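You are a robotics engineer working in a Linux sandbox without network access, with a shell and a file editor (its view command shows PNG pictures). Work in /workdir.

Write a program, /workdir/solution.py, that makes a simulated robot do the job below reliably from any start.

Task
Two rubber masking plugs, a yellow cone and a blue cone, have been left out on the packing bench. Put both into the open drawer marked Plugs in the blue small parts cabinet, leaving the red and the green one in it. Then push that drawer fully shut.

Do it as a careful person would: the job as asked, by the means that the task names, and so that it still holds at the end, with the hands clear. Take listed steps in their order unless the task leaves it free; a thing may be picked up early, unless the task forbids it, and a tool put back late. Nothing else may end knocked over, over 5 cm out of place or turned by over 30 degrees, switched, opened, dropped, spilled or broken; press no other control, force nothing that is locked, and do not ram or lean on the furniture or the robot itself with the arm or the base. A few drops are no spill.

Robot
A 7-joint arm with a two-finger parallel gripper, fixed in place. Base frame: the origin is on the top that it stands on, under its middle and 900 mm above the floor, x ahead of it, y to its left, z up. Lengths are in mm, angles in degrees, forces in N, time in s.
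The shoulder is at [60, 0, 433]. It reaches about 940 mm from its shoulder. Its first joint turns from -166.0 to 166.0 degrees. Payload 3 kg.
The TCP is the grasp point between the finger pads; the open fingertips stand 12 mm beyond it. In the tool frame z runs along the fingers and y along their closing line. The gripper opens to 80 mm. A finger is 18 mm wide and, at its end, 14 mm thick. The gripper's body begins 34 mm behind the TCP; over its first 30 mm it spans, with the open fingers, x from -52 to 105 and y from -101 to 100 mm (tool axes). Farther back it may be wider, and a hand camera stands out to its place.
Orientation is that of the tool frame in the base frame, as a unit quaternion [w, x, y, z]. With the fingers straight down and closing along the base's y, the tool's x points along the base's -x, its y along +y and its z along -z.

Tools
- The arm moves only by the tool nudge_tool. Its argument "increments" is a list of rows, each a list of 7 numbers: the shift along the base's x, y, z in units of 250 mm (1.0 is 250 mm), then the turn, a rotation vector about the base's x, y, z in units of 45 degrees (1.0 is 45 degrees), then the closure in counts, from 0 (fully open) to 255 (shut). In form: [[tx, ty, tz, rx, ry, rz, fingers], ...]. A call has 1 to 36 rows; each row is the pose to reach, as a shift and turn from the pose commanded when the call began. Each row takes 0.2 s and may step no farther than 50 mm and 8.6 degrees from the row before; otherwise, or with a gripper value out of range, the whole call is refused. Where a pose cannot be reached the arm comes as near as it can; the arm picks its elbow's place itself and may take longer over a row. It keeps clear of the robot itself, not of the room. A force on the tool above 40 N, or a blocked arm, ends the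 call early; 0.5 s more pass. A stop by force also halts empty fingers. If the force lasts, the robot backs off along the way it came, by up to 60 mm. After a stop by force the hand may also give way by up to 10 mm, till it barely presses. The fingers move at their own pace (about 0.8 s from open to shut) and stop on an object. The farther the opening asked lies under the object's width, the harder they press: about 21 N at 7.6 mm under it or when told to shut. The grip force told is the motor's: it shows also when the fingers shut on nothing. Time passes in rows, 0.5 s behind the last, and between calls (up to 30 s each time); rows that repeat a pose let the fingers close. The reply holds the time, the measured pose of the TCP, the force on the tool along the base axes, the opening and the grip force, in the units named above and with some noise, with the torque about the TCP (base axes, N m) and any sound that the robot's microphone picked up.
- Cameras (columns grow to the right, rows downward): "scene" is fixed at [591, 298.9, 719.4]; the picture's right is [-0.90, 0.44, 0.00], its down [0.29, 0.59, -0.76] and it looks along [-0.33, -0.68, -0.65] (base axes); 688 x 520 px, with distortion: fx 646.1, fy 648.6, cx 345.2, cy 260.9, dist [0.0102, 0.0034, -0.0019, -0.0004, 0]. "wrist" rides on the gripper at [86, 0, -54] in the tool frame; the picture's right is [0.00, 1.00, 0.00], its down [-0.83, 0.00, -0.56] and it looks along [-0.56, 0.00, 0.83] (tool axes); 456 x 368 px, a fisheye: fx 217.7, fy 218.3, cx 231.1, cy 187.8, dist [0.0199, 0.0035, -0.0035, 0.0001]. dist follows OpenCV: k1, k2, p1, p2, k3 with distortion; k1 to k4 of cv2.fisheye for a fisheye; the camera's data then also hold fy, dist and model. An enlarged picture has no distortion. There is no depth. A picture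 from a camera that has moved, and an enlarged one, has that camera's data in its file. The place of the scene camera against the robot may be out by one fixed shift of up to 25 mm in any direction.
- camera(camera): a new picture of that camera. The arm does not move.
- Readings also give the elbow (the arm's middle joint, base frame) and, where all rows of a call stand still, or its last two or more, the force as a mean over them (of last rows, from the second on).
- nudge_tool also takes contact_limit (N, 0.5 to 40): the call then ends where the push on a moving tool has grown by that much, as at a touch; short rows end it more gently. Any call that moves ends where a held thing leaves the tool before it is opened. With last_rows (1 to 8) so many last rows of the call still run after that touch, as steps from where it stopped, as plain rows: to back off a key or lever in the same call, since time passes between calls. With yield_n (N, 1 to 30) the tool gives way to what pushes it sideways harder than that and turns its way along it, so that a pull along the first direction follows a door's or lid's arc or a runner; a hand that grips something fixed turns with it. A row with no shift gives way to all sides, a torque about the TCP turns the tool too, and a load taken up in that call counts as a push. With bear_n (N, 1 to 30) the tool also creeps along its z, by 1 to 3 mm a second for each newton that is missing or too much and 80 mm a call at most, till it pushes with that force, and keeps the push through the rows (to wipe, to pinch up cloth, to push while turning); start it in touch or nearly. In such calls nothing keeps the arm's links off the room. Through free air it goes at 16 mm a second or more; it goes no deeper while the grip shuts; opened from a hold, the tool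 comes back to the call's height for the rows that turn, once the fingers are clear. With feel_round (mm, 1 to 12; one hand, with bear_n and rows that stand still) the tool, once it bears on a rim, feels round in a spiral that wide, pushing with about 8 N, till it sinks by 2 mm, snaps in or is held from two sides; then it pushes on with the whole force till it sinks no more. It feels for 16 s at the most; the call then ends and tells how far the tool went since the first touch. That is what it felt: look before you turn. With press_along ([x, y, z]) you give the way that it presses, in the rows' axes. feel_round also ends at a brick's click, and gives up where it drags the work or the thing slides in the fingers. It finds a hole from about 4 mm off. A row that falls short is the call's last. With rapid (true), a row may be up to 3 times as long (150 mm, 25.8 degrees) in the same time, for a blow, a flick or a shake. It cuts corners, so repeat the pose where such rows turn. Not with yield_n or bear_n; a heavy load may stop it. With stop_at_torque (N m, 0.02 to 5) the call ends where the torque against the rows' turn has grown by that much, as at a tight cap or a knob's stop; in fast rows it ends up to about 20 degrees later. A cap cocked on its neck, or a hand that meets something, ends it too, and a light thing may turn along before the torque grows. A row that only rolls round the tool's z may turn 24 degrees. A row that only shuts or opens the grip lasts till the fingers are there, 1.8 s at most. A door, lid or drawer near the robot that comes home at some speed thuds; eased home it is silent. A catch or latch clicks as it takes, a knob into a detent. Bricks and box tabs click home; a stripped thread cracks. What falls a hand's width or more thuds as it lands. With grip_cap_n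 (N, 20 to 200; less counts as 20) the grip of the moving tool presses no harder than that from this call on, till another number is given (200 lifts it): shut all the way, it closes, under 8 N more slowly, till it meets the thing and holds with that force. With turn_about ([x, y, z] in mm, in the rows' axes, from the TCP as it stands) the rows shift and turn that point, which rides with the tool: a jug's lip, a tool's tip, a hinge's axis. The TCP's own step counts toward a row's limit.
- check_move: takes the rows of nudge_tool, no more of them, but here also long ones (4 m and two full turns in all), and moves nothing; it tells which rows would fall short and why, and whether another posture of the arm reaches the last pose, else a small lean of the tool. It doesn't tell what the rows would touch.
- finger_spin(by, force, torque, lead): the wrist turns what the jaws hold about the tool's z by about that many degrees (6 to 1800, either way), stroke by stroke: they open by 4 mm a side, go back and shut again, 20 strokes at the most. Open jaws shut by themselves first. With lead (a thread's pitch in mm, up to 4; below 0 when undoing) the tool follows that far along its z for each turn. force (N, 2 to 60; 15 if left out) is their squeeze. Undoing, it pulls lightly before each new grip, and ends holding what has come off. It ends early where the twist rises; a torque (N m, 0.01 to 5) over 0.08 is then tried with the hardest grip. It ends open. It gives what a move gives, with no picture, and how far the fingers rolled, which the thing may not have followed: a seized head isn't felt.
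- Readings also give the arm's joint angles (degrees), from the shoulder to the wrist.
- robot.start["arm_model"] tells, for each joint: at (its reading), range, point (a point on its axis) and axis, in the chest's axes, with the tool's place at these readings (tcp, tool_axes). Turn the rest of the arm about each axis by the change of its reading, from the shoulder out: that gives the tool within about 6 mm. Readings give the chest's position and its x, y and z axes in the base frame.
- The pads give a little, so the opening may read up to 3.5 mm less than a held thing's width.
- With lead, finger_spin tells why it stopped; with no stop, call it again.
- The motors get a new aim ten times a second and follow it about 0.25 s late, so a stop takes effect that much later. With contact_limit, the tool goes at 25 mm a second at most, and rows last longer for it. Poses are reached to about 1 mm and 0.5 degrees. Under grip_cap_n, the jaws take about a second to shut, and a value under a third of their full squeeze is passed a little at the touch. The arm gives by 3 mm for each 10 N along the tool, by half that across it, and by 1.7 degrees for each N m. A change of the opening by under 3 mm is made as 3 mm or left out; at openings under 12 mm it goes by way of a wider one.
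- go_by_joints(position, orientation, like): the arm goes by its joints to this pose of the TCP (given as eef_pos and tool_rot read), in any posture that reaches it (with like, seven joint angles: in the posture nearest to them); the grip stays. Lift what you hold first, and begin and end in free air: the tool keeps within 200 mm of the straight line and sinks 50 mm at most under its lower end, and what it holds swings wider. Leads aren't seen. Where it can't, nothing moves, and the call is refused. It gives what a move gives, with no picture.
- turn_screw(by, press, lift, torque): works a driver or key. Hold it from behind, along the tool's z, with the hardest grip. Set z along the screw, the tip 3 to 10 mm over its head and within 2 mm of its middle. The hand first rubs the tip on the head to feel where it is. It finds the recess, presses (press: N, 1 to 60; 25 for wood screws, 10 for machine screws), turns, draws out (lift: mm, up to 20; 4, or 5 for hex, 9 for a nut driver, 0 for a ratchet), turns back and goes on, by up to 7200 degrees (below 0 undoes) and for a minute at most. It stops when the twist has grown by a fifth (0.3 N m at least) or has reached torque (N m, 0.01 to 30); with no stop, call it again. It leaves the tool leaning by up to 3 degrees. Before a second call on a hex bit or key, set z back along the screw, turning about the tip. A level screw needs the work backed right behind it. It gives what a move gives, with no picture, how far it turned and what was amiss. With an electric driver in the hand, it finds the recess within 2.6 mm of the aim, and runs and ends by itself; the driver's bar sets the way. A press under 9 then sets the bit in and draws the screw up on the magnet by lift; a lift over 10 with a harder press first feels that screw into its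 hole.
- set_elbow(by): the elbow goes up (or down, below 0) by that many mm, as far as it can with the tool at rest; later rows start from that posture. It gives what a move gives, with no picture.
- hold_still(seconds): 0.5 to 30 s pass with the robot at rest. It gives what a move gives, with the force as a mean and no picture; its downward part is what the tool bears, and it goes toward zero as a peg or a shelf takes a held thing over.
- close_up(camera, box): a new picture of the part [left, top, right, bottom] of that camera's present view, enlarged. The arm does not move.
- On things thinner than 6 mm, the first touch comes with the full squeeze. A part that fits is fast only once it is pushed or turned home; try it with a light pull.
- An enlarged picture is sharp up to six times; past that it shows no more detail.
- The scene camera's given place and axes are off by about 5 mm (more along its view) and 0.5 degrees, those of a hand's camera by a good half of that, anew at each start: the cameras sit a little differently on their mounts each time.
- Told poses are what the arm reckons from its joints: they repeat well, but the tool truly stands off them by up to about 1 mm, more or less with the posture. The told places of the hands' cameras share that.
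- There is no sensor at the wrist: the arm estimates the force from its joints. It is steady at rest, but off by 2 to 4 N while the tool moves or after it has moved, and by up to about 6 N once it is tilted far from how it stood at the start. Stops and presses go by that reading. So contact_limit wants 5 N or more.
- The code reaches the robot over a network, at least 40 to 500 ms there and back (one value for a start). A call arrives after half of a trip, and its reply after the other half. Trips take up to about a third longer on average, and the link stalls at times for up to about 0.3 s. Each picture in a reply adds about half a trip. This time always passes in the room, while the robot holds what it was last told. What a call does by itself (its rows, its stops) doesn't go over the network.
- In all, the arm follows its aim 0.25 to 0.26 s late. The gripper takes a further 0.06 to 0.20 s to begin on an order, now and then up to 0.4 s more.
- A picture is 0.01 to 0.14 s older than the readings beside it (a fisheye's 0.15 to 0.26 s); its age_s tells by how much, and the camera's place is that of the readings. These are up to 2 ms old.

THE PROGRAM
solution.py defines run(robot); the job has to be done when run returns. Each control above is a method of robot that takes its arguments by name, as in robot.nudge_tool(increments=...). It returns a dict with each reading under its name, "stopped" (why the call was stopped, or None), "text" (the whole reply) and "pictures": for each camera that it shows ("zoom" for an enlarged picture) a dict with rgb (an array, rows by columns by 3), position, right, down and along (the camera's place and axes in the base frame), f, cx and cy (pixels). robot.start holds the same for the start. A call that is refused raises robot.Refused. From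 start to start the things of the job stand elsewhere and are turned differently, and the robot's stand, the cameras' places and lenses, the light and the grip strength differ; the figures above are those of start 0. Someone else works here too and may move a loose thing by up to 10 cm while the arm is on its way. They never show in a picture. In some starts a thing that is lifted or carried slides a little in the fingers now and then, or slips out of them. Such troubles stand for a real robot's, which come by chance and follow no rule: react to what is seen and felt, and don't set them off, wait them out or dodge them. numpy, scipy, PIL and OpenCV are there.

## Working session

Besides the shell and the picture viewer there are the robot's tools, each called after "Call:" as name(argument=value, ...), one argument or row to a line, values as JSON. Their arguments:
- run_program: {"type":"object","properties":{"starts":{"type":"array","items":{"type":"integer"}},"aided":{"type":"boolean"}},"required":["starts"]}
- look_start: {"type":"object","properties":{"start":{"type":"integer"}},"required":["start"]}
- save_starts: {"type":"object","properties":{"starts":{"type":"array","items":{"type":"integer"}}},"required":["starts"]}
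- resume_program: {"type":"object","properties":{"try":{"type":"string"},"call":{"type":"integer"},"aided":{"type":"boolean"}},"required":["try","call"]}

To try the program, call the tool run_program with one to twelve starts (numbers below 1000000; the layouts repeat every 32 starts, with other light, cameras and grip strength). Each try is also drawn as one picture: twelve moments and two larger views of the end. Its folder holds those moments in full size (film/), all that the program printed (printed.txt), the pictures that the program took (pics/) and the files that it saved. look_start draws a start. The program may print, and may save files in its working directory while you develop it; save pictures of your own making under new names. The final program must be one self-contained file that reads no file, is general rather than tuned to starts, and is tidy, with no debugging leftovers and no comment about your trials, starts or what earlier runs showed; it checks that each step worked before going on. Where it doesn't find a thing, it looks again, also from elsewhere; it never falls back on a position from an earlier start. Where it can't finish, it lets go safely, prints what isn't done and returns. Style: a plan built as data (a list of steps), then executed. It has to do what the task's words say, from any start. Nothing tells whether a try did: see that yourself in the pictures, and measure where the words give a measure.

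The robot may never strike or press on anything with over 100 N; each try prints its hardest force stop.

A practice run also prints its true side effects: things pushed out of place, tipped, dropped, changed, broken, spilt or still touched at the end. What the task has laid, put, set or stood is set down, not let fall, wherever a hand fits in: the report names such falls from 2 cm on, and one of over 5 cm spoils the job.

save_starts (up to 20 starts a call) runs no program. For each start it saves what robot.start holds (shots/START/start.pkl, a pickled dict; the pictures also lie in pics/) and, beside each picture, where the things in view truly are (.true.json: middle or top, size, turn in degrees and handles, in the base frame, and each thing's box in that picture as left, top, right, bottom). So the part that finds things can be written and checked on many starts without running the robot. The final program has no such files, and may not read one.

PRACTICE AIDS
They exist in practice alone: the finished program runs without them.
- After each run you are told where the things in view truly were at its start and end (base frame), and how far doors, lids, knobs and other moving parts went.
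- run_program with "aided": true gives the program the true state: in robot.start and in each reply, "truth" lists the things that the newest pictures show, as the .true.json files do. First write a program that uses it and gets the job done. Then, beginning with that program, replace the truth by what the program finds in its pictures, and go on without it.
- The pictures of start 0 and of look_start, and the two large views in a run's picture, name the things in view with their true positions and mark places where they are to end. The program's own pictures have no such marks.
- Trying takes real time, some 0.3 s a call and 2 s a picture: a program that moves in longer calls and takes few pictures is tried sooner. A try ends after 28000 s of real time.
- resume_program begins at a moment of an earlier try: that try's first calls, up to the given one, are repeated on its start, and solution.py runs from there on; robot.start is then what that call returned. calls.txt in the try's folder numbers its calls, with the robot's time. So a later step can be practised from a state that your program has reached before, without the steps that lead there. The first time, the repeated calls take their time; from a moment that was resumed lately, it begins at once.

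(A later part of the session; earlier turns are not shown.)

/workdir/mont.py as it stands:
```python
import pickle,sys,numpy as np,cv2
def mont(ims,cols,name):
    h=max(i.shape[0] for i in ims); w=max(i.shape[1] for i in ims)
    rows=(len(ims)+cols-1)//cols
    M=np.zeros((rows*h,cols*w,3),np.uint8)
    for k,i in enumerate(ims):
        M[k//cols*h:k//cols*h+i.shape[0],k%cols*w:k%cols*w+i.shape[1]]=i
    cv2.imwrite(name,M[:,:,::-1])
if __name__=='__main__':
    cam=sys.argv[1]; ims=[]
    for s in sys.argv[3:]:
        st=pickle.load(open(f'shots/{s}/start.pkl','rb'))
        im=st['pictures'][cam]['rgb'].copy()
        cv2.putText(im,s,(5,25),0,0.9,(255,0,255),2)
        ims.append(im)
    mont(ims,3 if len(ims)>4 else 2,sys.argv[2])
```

View /workdir/v/e.png

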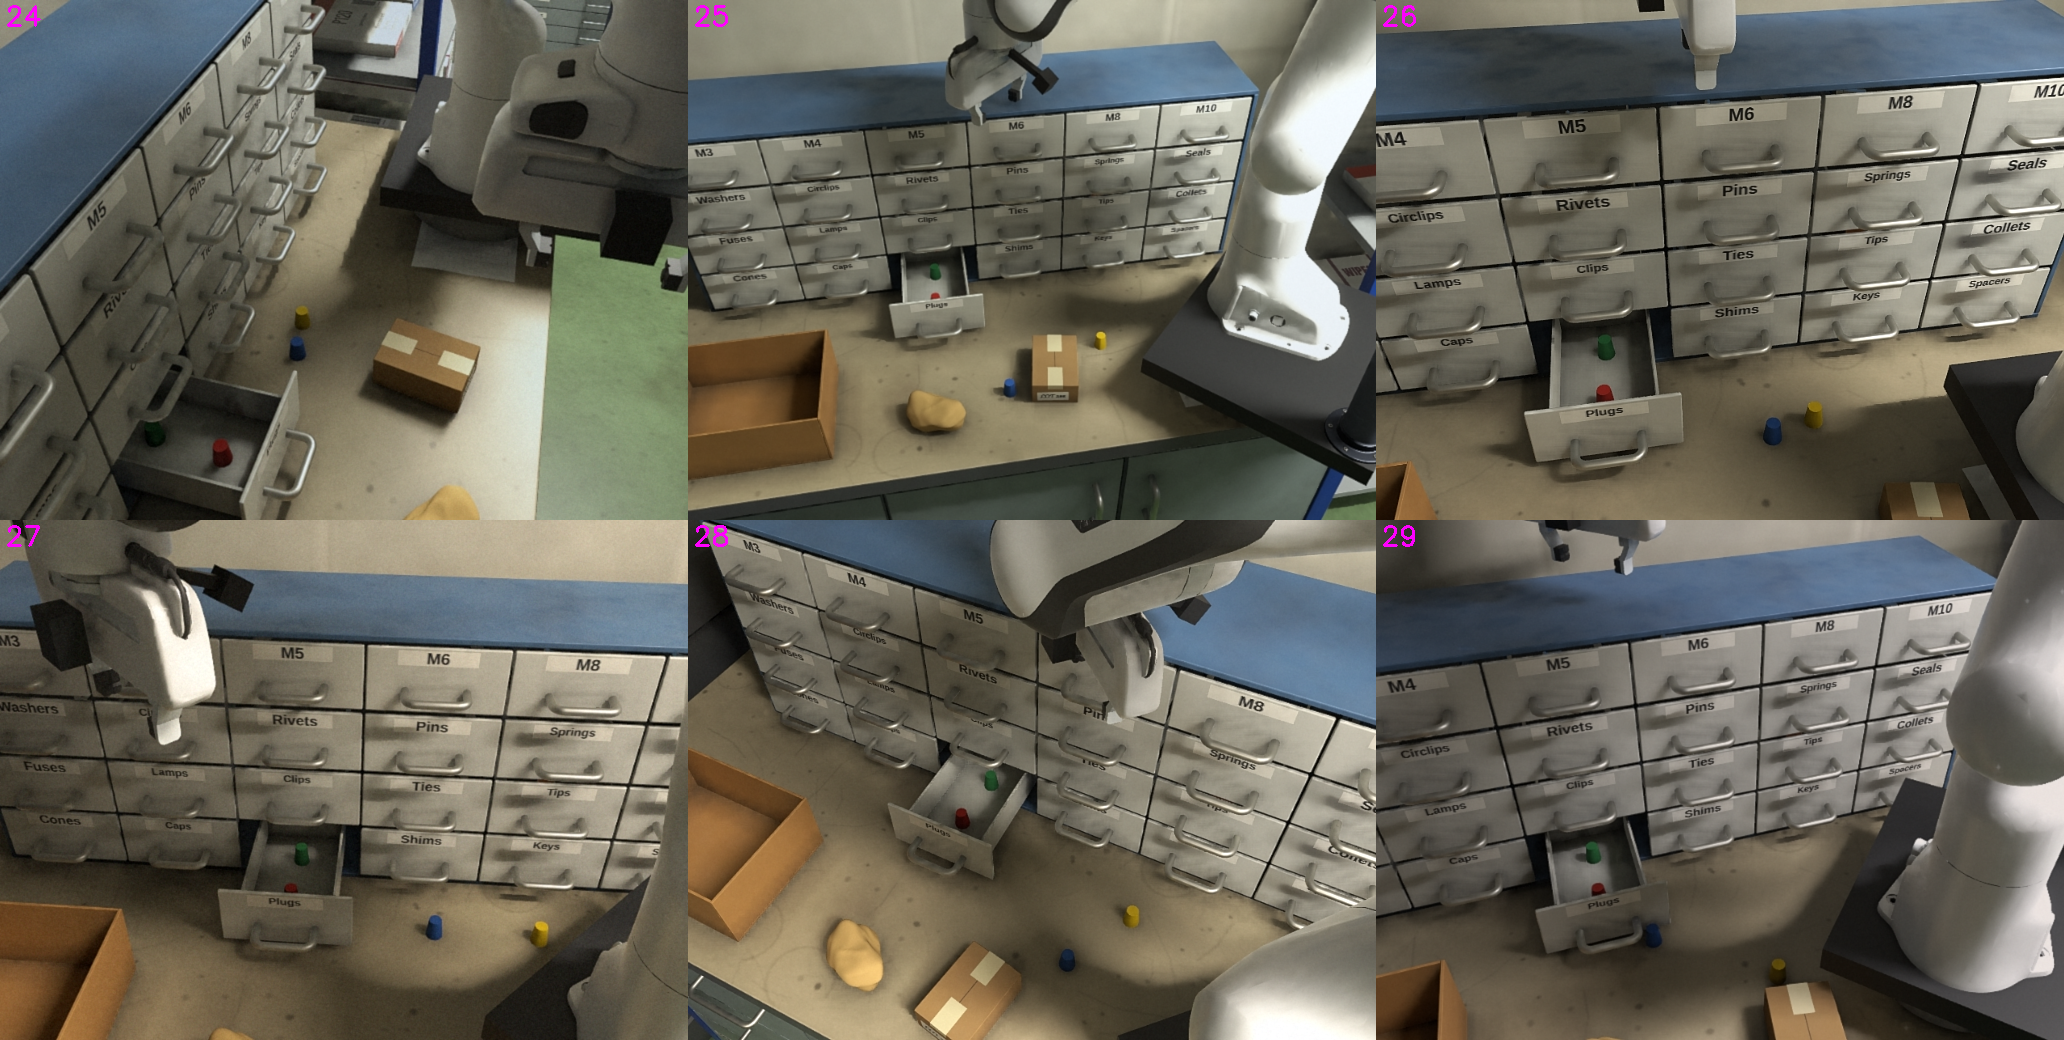

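View /workdir/v/w.png

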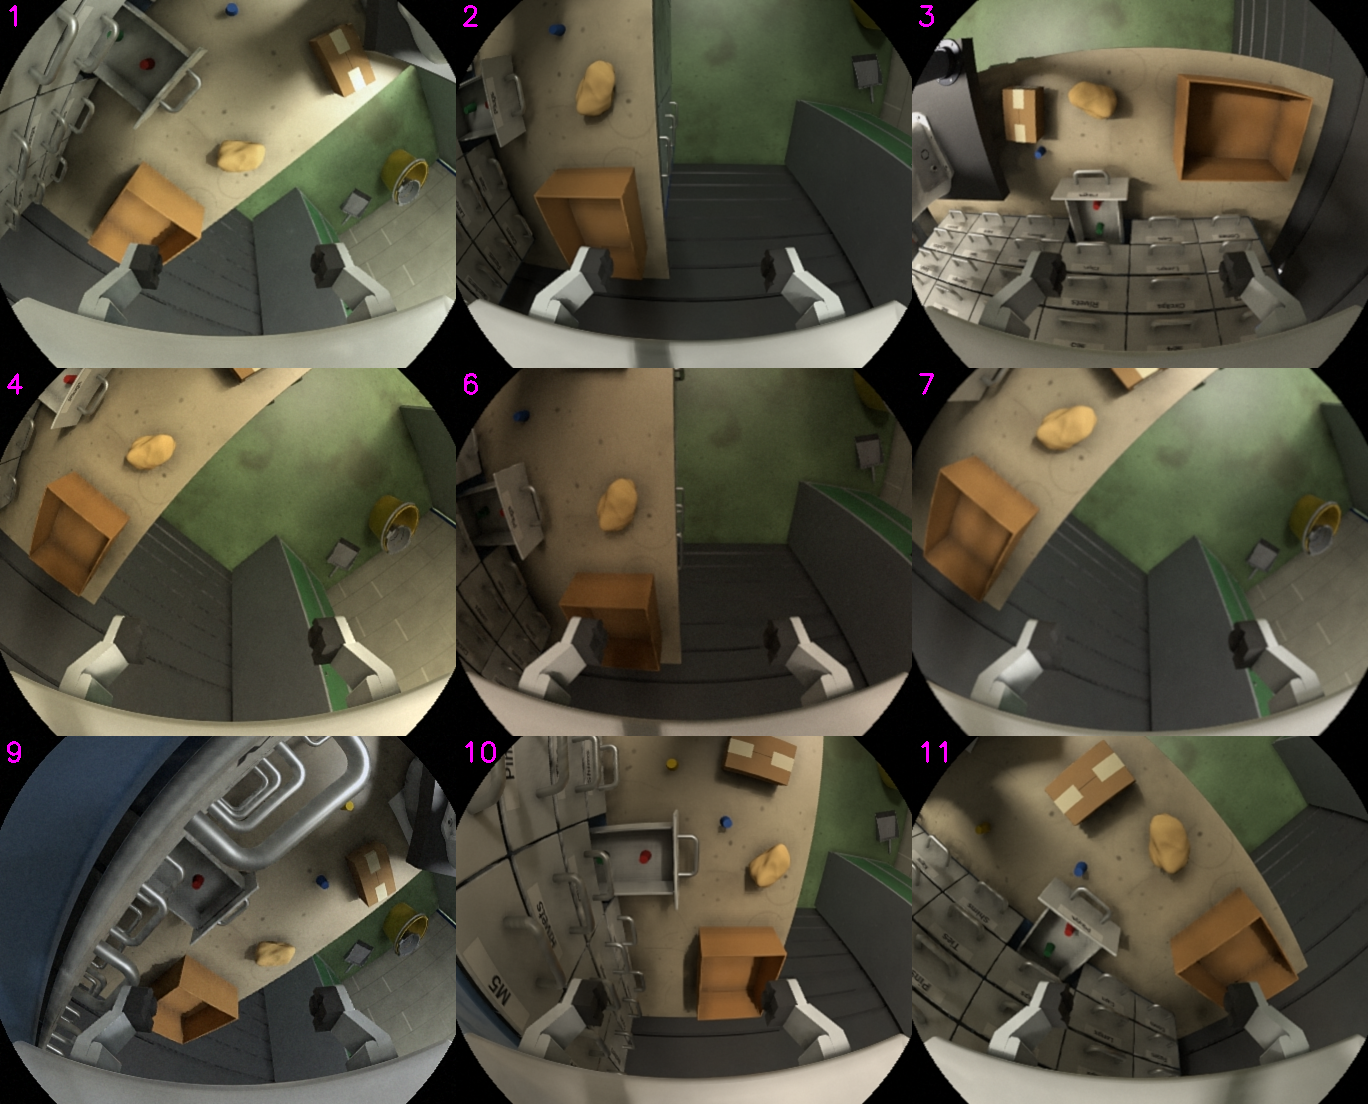

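```bash
cd /workdir; cat > lib.py <<'EOF'
import pickle,json,numpy as np,cv2
from scipy.spatial.transform import Rotation as Rot
np.set_printoptions(precision=2,suppress=True,linewidth=200)
def load(s):
    st=pickle.load(open(f'/workdir/shots/{s}/start.pkl','rb'))
    T=json.load(open(f'/workdir/shots/{s}/pics/000_scene.true.json'))['things']
    return st,T
def camR(p):
    M=np.array([p['right'],p['down'],p['along']],float)
    U,_,Vt=np.linalg.svd(M); return U@Vt
def project(p,P):
    P=np.asarray(P,float); c=(P-np.array(p['position']))@camR(p).T
    m=p.get('model'); d=p.get('dist'); fy=p.get('fy',p['f'])
    if m=='fisheye':
        r=np.hypot(c[...,0],c[...,1])+1e-9; th=np.arctan2(r,c[...,2])
        td=th*(1+d[0]*th**2+d[1]*th**4+d[2]*th**6+d[3]*th**8)
        x=c[...,0]/r*td;y=c[...,1]/r*td
    else:
        x=c[...,0]/c[...,2];y=c[...,1]/c[...,2]
        if d is not None:
            r2=x*x+y*y;k=1+d[0]*r2+d[1]*r2**2+d[4]*r2**3
            x,y=x*k+2*d[2]*x*y+d[3]*(r2+2*x*x),y*k+d[2]*(r2+2*y*y)+2*d[3]*x*y
    return np.stack([p['f']*x+p['cx'],fy*y+p['cy']],-1)
def ray(p,uv):
    uv=np.asarray(uv,float); fy=p.get('fy',p['f']); d=p.get('dist')
    x0=(uv[...,0]-p['cx'])/p['f'];y0=(uv[...,1]-p['cy'])/fy
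    if p.get('model')=='fisheye':
        td=np.hypot(x0,y0)+1e-9;th=td.copy()
        for _ in range(8): th=td/(1+d[0]*th**2+d[1]*th**4+d[2]*th**6+d[3]*th**8)
        c=np.stack([x0/td*np.sin(th),y0/td*np.sin(th),np.cos(th)],-1)
    else:
        x,y=x0,y0
        if d is not None:
            for _ in range(6):
                r2=x*x+y*y;k=1+d[0]*r2+d[1]*r2**2+d[4]*r2**3
                x,y=(x0-2*d[2]*x*y-d[3]*(r2+2*x*x))/k,(y0-d[2]*(r2+2*y*y)-2*d[3]*x*y)/k
        c=np.stack([x,y,np.ones_like(x)],-1);c/=np.linalg.norm(c,axis=-1,keepdims=True)
    return c@camR(p)
def onz(p,uv,z):
    r=ray(p,uv);o=np.array(p['position']);return o+r*((z-o[2])/r[...,2:3])
def frame(T):
    d=[t for t in T if t['name']=='plugs parts drawer'][0]
    a=np.array(d['axis'],float);a/=np.linalg.norm(a)
    R=np.array([[a[1],-a[0],0],a,[0,0,1]]).T
    o=np.array(d['centre'],float);o[2]=0
    return o,R
EOF
python3 - <<'EOF'
from lib import *
for s in range(32):
    st,T=load(s);p=st['pictures']['scene']
    out=[]
    for t in T:
        if t['name']=='masking cone' and 'box' in t:
            b=t['box'];c=[(b[0]+b[2])/2,(b[1]+b[3])/2]
            out.append(onz(p,c,t['centre'][2])[:2]-t['centre'][:2])
    print(s,np.round(out,0).tolist())
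EOF
```

```text
0 [[-15.0, 5.0], [-11.0, 5.0]]
1 [[-12.0, 14.0], [-11.0, 12.0], [-12.0, 10.0], [-13.0, 9.0]]
2 [[-8.0, -5.0], [-9.0, -6.0]]
3 [[-14.0, 0.0], [-14.0, 2.0], [-11.0, 2.0]]
4 [[-18.0, 15.0], [-18.0, 15.0]]
5 [[6.0, -20.0], [4.0, -17.0]]
6 [[-25.0, 10.0], [-17.0, 9.0], [-11.0, 6.0]]
7 [[-7.0, -3.0], [-4.0, -3.0]]
8 [[-2.0, -5.0], [-3.0, -5.0]]
9 [[10.0, 10.0], [8.0, 10.0], [5.0, 8.0], [7.0, 10.0]]
10 [[-10.0, -22.0], [-8.0, -19.0], [-8.0, -23.0], [-8.0, -23.0]]
11 [[-10.0, -26.0], [-6.0, -22.0], [-5.0, -23.0], [-5.0, -24.0]]
12 [[13.0, -15.0], [13.0, -15.0], [14.0, -19.0]]
13 [[-3.0, -0.0], [-3.0, -3.0]]
14 [[-42.0, -8.0], [-37.0, -6.0]]
15 [[-13.0, -22.0], [-14.0, -23.0], [-18.0, -30.0], [-18.0, -28.0]]
16 [[-6.0, -10.0], [-5.0, -11.0]]
17 [[-17.0, 13.0], [-16.0, 11.0], [-19.0, 6.0], [-18.0, 6.0]]
18 [[9.0, 11.0], [9.0, 11.0]]
19 [[3.0, 2.0], [5.0, 5.0], [7.0, 5.0]]
20 [[3.0, 3.0], [3.0, 4.0]]
21 [[-8.0, 10.0], [-8.0, 9.0], [-10.0, 7.0], [-11.0, 8.0]]
22 [[6.0, -3.0], [7.0, -1.0]]
23 [[-22.0, -25.0], [-18.0, -24.0]]
24 [[-2.0, 8.0], [-2.0, 8.0], [0.0, 5.0]]
25 [[1.0, -44.0], [4.0, -41.0]]
26 [[-3.0, -3.0], [-2.0, -3.0]]
27 [[-16.0, -14.0], [-16.0, -15.0], [-25.0, -31.0]]
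28 [[-4.0, -14.0], [-4.0, -12.0]]
29 [[-15.0, -13.0], [-13.0, -15.0]]
30 [[10.0, 2.0], [11.0, 7.0], [12.0, 4.0]]
31 [[9.0, -28.0], [10.0, -30.0], [13.0, -37.0]]
```

Call:
look_start(
  start=19,
)

```text
t: 0.0
eef_pos: [280.7, 421.2, 331.2]
tool_rot: [0.0, 0.0, 1.0, 0.0]
force: [0.0, 0.0, 0.0]
wrist_torque: [0.0, 0.0, 0.0]
grip_width: 80.1
grasp_force: 0.0
joint angles: [59.7, -4.2, 2.7, 139.6, 0.2, 44.5, 62.2]
elbow: [87.1, 52.9, 754.1]
chest position: [0.1, 0.0, 433.0]
chest axes: [[1.0, -0.0002, 0.0], [0.0002, 1.0, 0.0], [0.0, 0.0, 1.0]]
pictures: runs/004_start19/pics/000_scene.png, runs/004_start19/pics/000_wrist.png
```

View /workdir/runs/004_start19/pics/000_scene.png

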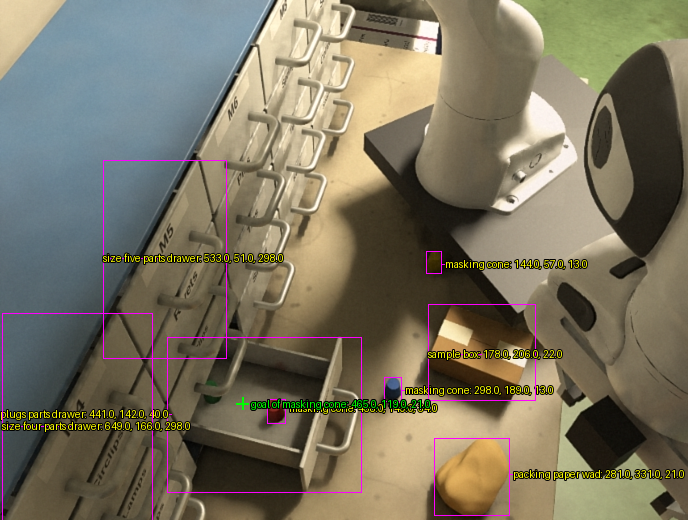

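```bash
cd /workdir; python3 - <<'EOF'
from lib import *
from mont import mont
# bird's-eye of plate at z=100, camera shifted by cone errors
ims=[]
for s in [2,3,19,20,25,9]:
    st,T=load(s);p=dict(st['pictures']['scene'])
    e=[onz(p,[(t['box'][0]+t['box'][2])/2,(t['box'][1]+t['box'][3])/2],t['centre'][2])-t['centre'] for t in T if t['name']=='masking cone' and 'box' in t]
    p['position']=p['position']-e[0]
    X,Y=np.meshgrid(np.arange(-300,350),np.arange(325,-325,-1))
    uv=project(p,np.stack([X,Y,0*X+100],-1)).astype(np.float32)
    im=cv2.remap(p['rgb'],uv[...,0],uv[...,1],cv2.INTER_LINEAR)
    im=(255*(im/255.)**0.6).astype(np.uint8)
    for g in range(-300,350,100):
        cv2.line(im,(g+300,0),(g+300,650),(255,0,0) if g==0 else (255,255,0),1);cv2.line(im,(0,325-g),(650,325-g),(255,0,0) if g==0 else (255,255,0),1)
    for t in T:
        if t['name']=='masking cone': cv2.circle(im,(int(t['centre'][0]+300),int(325-t['centre'][1])),11,(255,0,255),2)
    ims.append(im)
mont(ims,3,'v/a.png')
EOF
```

```text
(no output)
```

View /workdir/v/a.png

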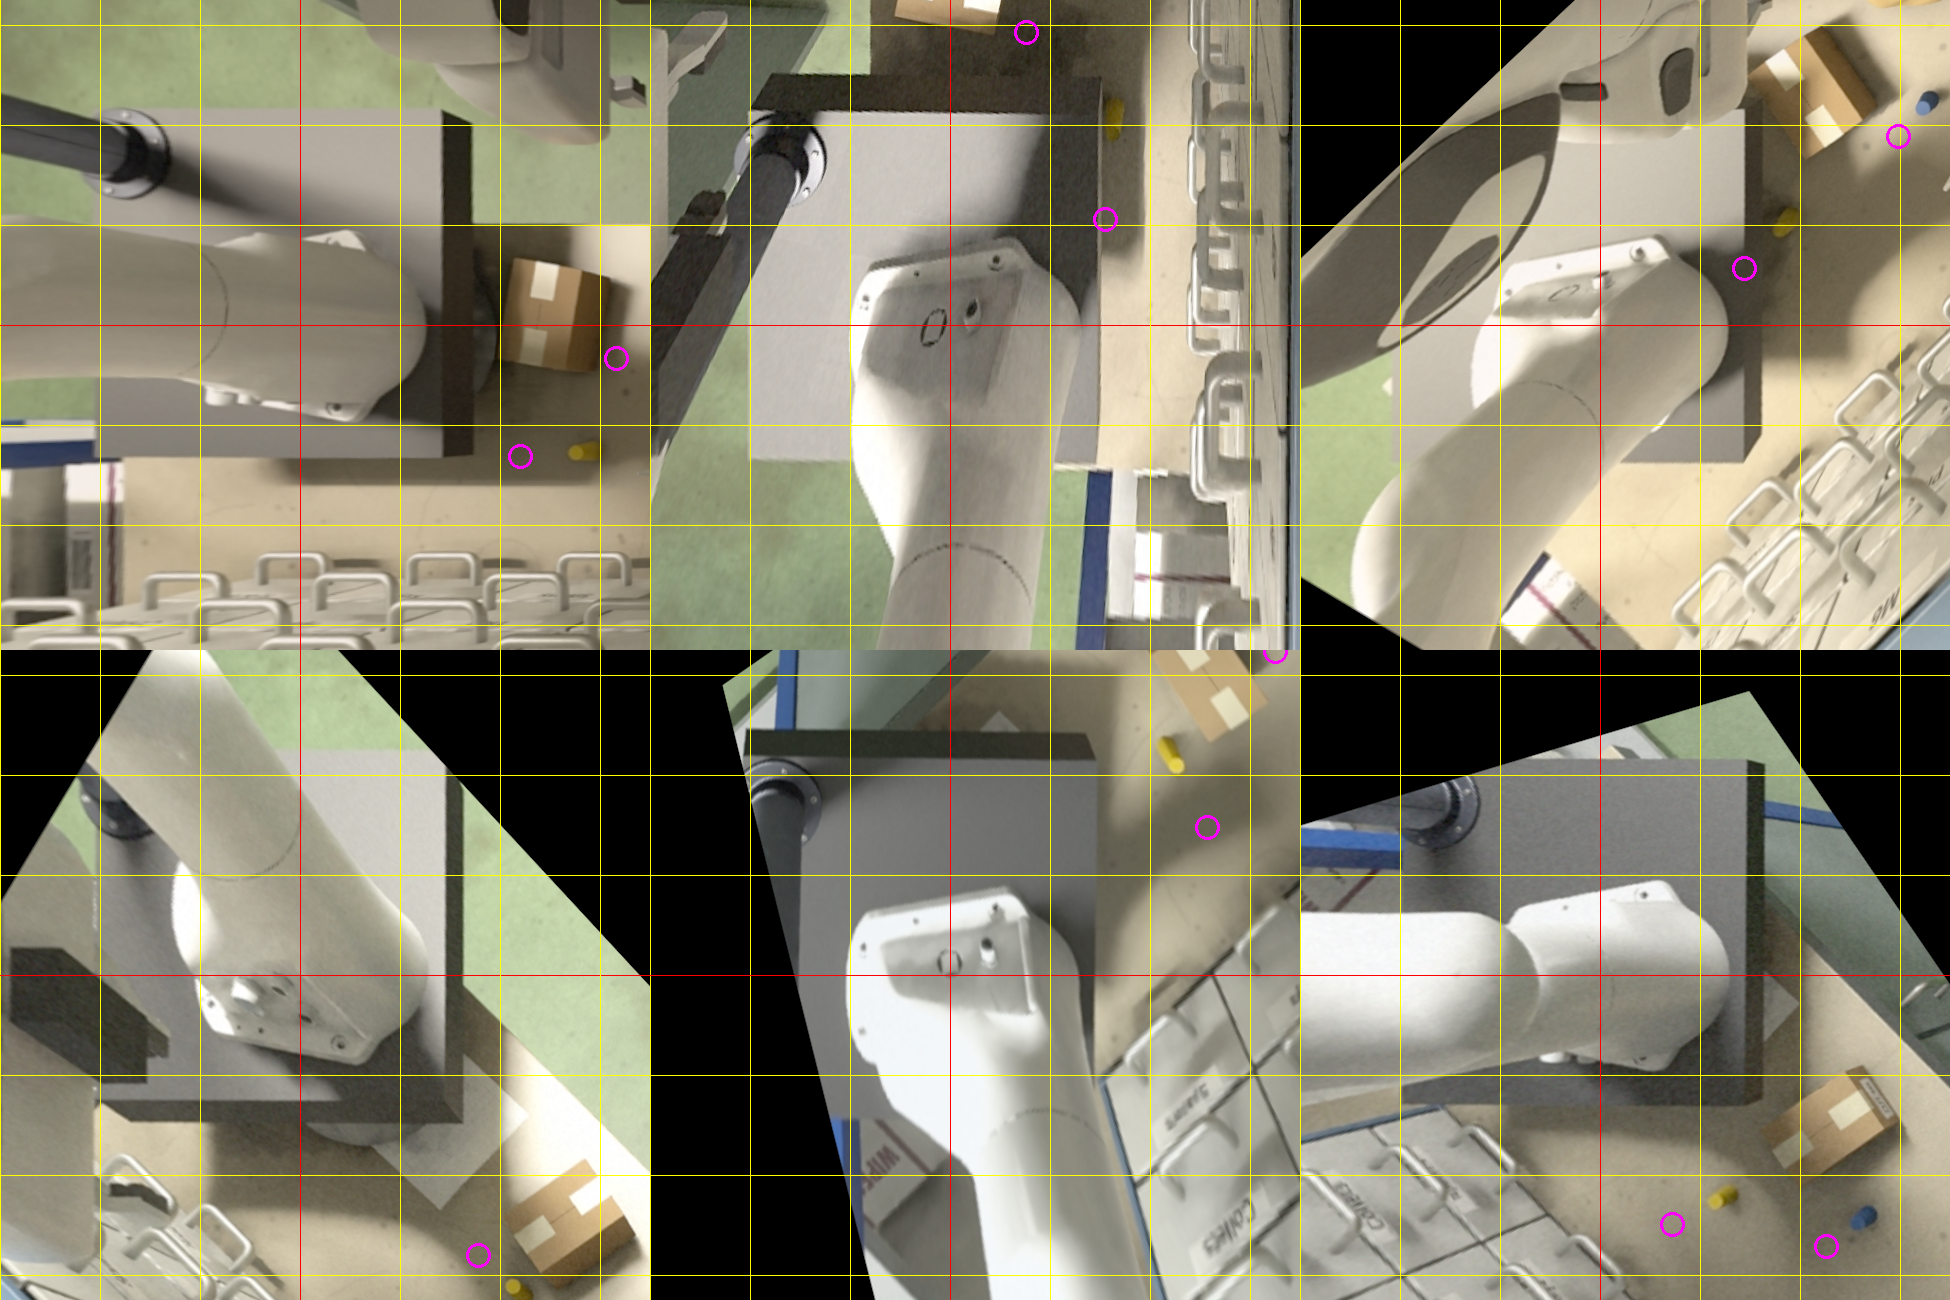

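```bash
cd /workdir; cat > exp_head.py <<'EOF'
import numpy as np, pickle, cv2
from scipy.spatial.transform import Rotation as Rot
np.set_printoptions(precision=2,suppress=True,linewidth=200)
class H:
    def __init__(s,robot):
        s.r=robot; s.last=robot.start; s.g=0; s.shots=[]
    def pose(s):
        q=s.last['tool_rot']; return np.array(s.last['eef_pos'],float),Rot.from_quat([q[1],q[2],q[3],q[0]]).as_matrix()
    def go(s,p,R=None,g=None,step=40,**k):
        p0,R0=s.pose()
        if R is None:R=R0
        if g is not None:s.g=g
        d=np.array(p,float)-p0; w=Rot.from_matrix(R@R0.T).as_rotvec(degrees=True)
        n=int(max(1,np.ceil(np.linalg.norm(d)/step),np.ceil(np.linalg.norm(w)/7.5)))
        n=min(n,35)
        rows=[[*(d*i/n/250),*(w*i/n/45),s.g] for i in list(range(1,n+1))+[n]]
        s.last=s.r.nudge_tool(increments=[[float(x) for x in r] for r in rows],**k)
        p1,R1=s.pose()
        print('go',np.array(p),'err',p1-p,np.degrees(Rot.from_matrix(R@R1.T).magnitude()).round(1),s.last['stopped'],s.last['joint angles'],s.last['force'],list(s.last.get('pictures',{})))
        return s.last
    def snap(s,tag,cam,box=None):
        r=s.r.camera(camera=cam) if box is None else s.r.close_up(camera=cam,box=[int(b) for b in box])
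        p=r['pictures'][cam if box is None else 'zoom']
        s.shots.append(dict(tag=tag,pic=p,state={k:v for k,v in r.items() if k!='pictures'},last={k:v for k,v in s.last.items() if k!='pictures'}))
        return p
    def save(s):
        pickle.dump(s.shots,open('shots.pkl','wb'))
def frameR(x,z):
    z=np.array(z,float);z/=np.linalg.norm(z);x=np.array(x,float);x=x-z*(x@z);x/=np.linalg.norm(x)
    return np.array([x,np.cross(z,x),z]).T
def pin(p,P):
    c=np.array([p['right'],p['down'],p['along']])@(np.array(P)-p['position'])
    return np.array([p['f']*c[0]/c[2]+p['cx'],p['f']*c[1]/c[2]+p['cy']])
EOF
cat exp_head.py > solution.py; cat >> solution.py <<'EOF'
def run(robot):
    h=H(robot); sc=robot.start['pictures']['scene']
    print([m for m in dir(robot) if not m.startswith('_')])
    h.go([440,150,430])
    P=np.array([330,260,200.])
    h.go([330,260,430])
    view=P+[0,0,60]-sc['position']; view/=np.linalg.norm(view)
    z=np.array([0,0,-1.]); z-=view*(z@view); z/=np.linalg.norm(z)
    side=np.cross(view,z)
    P=np.array([330,260,230.])
    for i,(x,g) in enumerate([(view,0),(view,190),(side*np.sign(-side[0]),0),(-view,0),(-side*np.sign(-side[0]),0)]):
        h.go(P,frameR(x,z),g=g); h.go(P,frameR(x,z),g=g)
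        print(h.last['text'])
        c=pin(sc,P-60*z)
        h.snap(f'full{i}','scene')
        h.snap(f'hand{i}','scene',[c[0]-150,max(0,c[1]-130),c[0]+150,max(0,c[1]-130)+227])
        c=pin(sc,P-20*z)
        h.snap(f'fing{i}','scene',[c[0]-80,c[1]-60,c[0]+80,c[1]+60])
    h.save()
EOF
```

```text
(no output)
```

Call:
run_program(
  starts=[5],
  aided=true,
)

```text
start 5: the program ran to its end; ended at 35 s after 27 calls; force stops 0; side effects: none; picture: runs/005_start5/film.png
truly, at the start (base frame, mm): masking cone middle [319.0, 145.0, 13.0], turned 160.0 degrees; parts plugs top [536.0, 189.0, 21.0], turned -135.0 degrees; masking cone middle [354.0, 305.0, 13.0], turned 47.0 degrees; plugs parts drawer middle [512.0, 213.0, 40.0], slid to 130.0 (shut 0.0, open 152.0); size six parts drawer middle [489.0, 6.0, 298.0], slid to 0.0 (shut 0.0, open 152.0); size five parts drawer middle [604.0, 121.0, 298.0], slid to 0.0 (shut 0.0, open 152.0); pins parts drawer middle [489.0, 6.0, 212.0], slid to 0.0 (shut 0.0, open 152.0); size eight parts drawer middle [374.0, -109.0, 298.0], slid to 0.0 (shut 0.0, open 152.0); rivets parts drawer middle [604.0, 121.0, 212.0], slid to 0.0 (shut 0.0, open 152.0); springs parts drawer middle [374.0, -109.0, 212.0], slid to 0.0 (shut 0.0, open 152.0); ties parts drawer middle [489.0, 6.0, 126.0], slid to 0.0 (shut 0.0, open 152.0); clips parts drawer middle [604.0, 121.0, 126.0], slid to 0.0 (shut 0.0, open 152.0); tips parts drawer middle [374.0, -109.0, 126.0], slid to 0.0 (shut 0.0, open 152.0); spray nozzle middle [371.0, -106.0, 128.0], turned -147.0 degrees; size four parts drawer middle [719.0, 236.0, 298.0], slid to 0.0 (shut 0.0, open 152.0); spray nozzle middle [427.0, -164.0, 128.0],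 turned -131.0 degrees
truly, at the end (base frame, mm): masking cone middle [319.0, 145.0, 13.0], turned 160.0 degrees; parts plugs top [536.0, 189.0, 21.0], turned -135.0 degrees; masking cone middle [354.0, 305.0, 13.0], turned 47.0 degrees; plugs parts drawer middle [512.0, 213.0, 40.0], slid to 130.0 (shut 0.0, open 152.0); packing paper wad middle [352.0, 401.0, 21.0]; sample box middle [182.0, 284.0, 22.0], turned -145.0 degrees; masking cone middle [509.0, 220.0, 34.0], turned -135.0 degrees; pins parts drawer middle [489.0, 6.0, 212.0], slid to 0.0 (shut 0.0, open 152.0); size six parts drawer middle [489.0, 6.0, 298.0], slid to 0.0 (shut 0.0, open 152.0); rivets parts drawer middle [604.0, 121.0, 212.0], slid to 0.0 (shut 0.0, open 152.0); size five parts drawer middle [604.0, 121.0, 298.0], slid to 0.0 (shut 0.0, open 152.0); ties parts drawer middle [489.0, 6.0, 126.0], slid to 0.0 (shut 0.0, open 152.0); masking cone middle [564.0, 160.0, 34.0], turned -138.0 degrees; clips parts drawer middle [604.0, 121.0, 126.0], slid to 0.0 (shut 0.0, open 152.0); shims parts drawer middle [489.0, 6.0, 40.0], slid to -0.0 (shut 0.0, open 152.0); springs parts drawer middle [374.0, -109.0, 212.0], slid to 0.0 (shut 0.0, open 152.0)
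truly, parts that move: plugs parts drawer slides from 0 (shut) to 152 (open) mm: 130 at the start, 130 to 130 on the way, 130 at the end; size six parts drawer slides from 0 (shut) to 152 (open) mm: 0 at the start, 0 to 0 on the way, 0 at the end; size five parts drawer slides from 0 (shut) to 152 (open) mm: 0 at the start, 0 to 0 on the way, 0 at the end; pins parts drawer slides from 0 (shut) to 152 (open) mm: 0 at the start, 0 to 0 on the way, 0 at the end; size eight parts drawer slides from 0 (shut) to 152 (open) mm: 0 at the start, 0 to 0 on the way, 0 at the end; rivets parts drawer slides from 0 (shut) to 152 (open) mm: 0 at the start, 0 to 0 on the way, 0 at the end; springs parts drawer slides from 0 (shut) to 152 (open) mm: 0 at the start, 0 to 0 on the way, 0 at the end; ties parts drawer slides from 0 (shut) to 152 (open) mm: 0 at the start, 0 to 0 on the way, 0 at the end

eef_pos: [329.3, 260.1, 230.2]
tool_rot: [-0.174, 0.759, -0.587, -0.22]
force: [1.2, 0.4, -0.5]
wrist_torque: [0.07, 0.26, 0.17]
grip_width: 20.4
grasp_force: 0.1
joint angles: [71.5, -5.3, -31.7, 160.8, 73.4, 27.5, -132.7]
elbow: [113.9, 24.8, 754.1]
joints allow a turn about the tool's z of: [250.0, -70.0]
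chest position: [-0.0, 0.1, 432.9]
chest axes: [[1.0, 0.0, 0.0], [0.0, 1.0, 0.0], [0.0, 0.0, 1.0]]
go [330. 260. 230.] err [ 0.2  0.1 -0.4] 0.3 None [66.8, -4.8, -27.3, 160.5, 73.6, 28.4, -42.6] [2.0, -1.2, -1.2] []
go [330. 260. 230.] err [ 0.2  0.1 -0.4] 0.1 None [66.8, -4.8, -27.3, 160.5, 73.6, 28.4, -42.6] [1.9, -1.4, -1.1] []
t: 19.3
eef_pos: [330.2, 260.1, 229.6]
tool_rot: [-0.035, -0.119, 0.952, 0.279]
force: [1.9, -1.4, -1.1]
wrist_torque: [0.14, 0.24, 0.15]
grip_width: 79.9
grasp_force: 0.1
joint angles: [66.8, -4.8, -27.3, 160.5, 73.6, 28.4, -42.6]
elbow: [113.0, 28.1, 754.2]
joints allow a turn about the tool's z of: [160.0, -160.0]
chest position: [-0.0, 0.1, 432.9]
chest axes: [[1.0, 0.0, 0.0], [0.0, 1.0, 0.0], [0.0, 0.0, 1.0]]
go [330. 260. 230.] err [ 0.  -0.4  0.4] 0.3 None [62.4, -4.8, -23.1, 160.5, 73.6, 29.0, 47.2] [1.7, -0.8, -1.1] []
go [330. 260. 230.] err [ 0.  -0.3  0.5] 0.2 None [62.5, -4.9, -22.9, 160.6, 73.0, 28.5, 47.9] [2.3, -0.9, -0.7] []
t: 25.3
eef_pos: [330.0, 259.7, 230.5]
tool_rot: [-0.221, 0.588, 0.759, 0.171]
force: [2.3, -0.9, -0.7]
wrist_torque: [0.04, 0.31, 0.15]
grip_width: 79.9
grasp_force: 0.1
joint angles: [62.5, -4.9, -22.9, 160.6, 73.0, 28.5, 47.9]
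elbow: [111.1, 29.1, 753.9]
joints allow a turn about the tool's z of: [70.0, -250.0]
chest position: [-0.0, 0.1, 432.9]
chest axes: [[1.0, 0.0, 0.0], [0.0, 1.0, 0.0], [0.0, 0.0, 1.0]]
go [330. 260. 230.] err [-0.1  0.6 -0.6] 14.1 None [-40.5, -23.8, 81.0, 159.3, 87.9, 51.5, 118.5] [0.8, -0.8, -0.7] []
go [330. 260. 230.] err [-0.1  0.5 -0.6] 14.2 None [-40.6, -23.8, 81.0, 159.3, 87.9, 51.5, 118.4] [0.9, -0.8, -0.6] []
t: 33.1
eef_pos: [329.9, 260.5, 229.4]
tool_rot: [-0.281, 0.93, 0.236, 0.001]
force: [0.9, -0.8, -0.6]
wrist_torque: [0.13, 0.14, 0.19]
grip_width: 79.9
grasp_force: 0.1
joint angles: [-40.6, -23.8, 81.0, 159.3, 87.9, 51.5, 118.4]
elbow: [25.2, 137.1, 727.1]
out of reach, approached as far as the arm can: row 1 (row 1: joint 7 at its end (1 is at the shoulder); short by 0.0 mm and 7.0 degrees)
joints allow a turn about the tool's z of: [0.0, -320.0]
chest position: [-0.0, 0.1, 432.9]
chest axes: [[1.0, 0.0, 0.0], [0.0, 1.0, 0.0], [0.0, 0.0, 1.0]]
```

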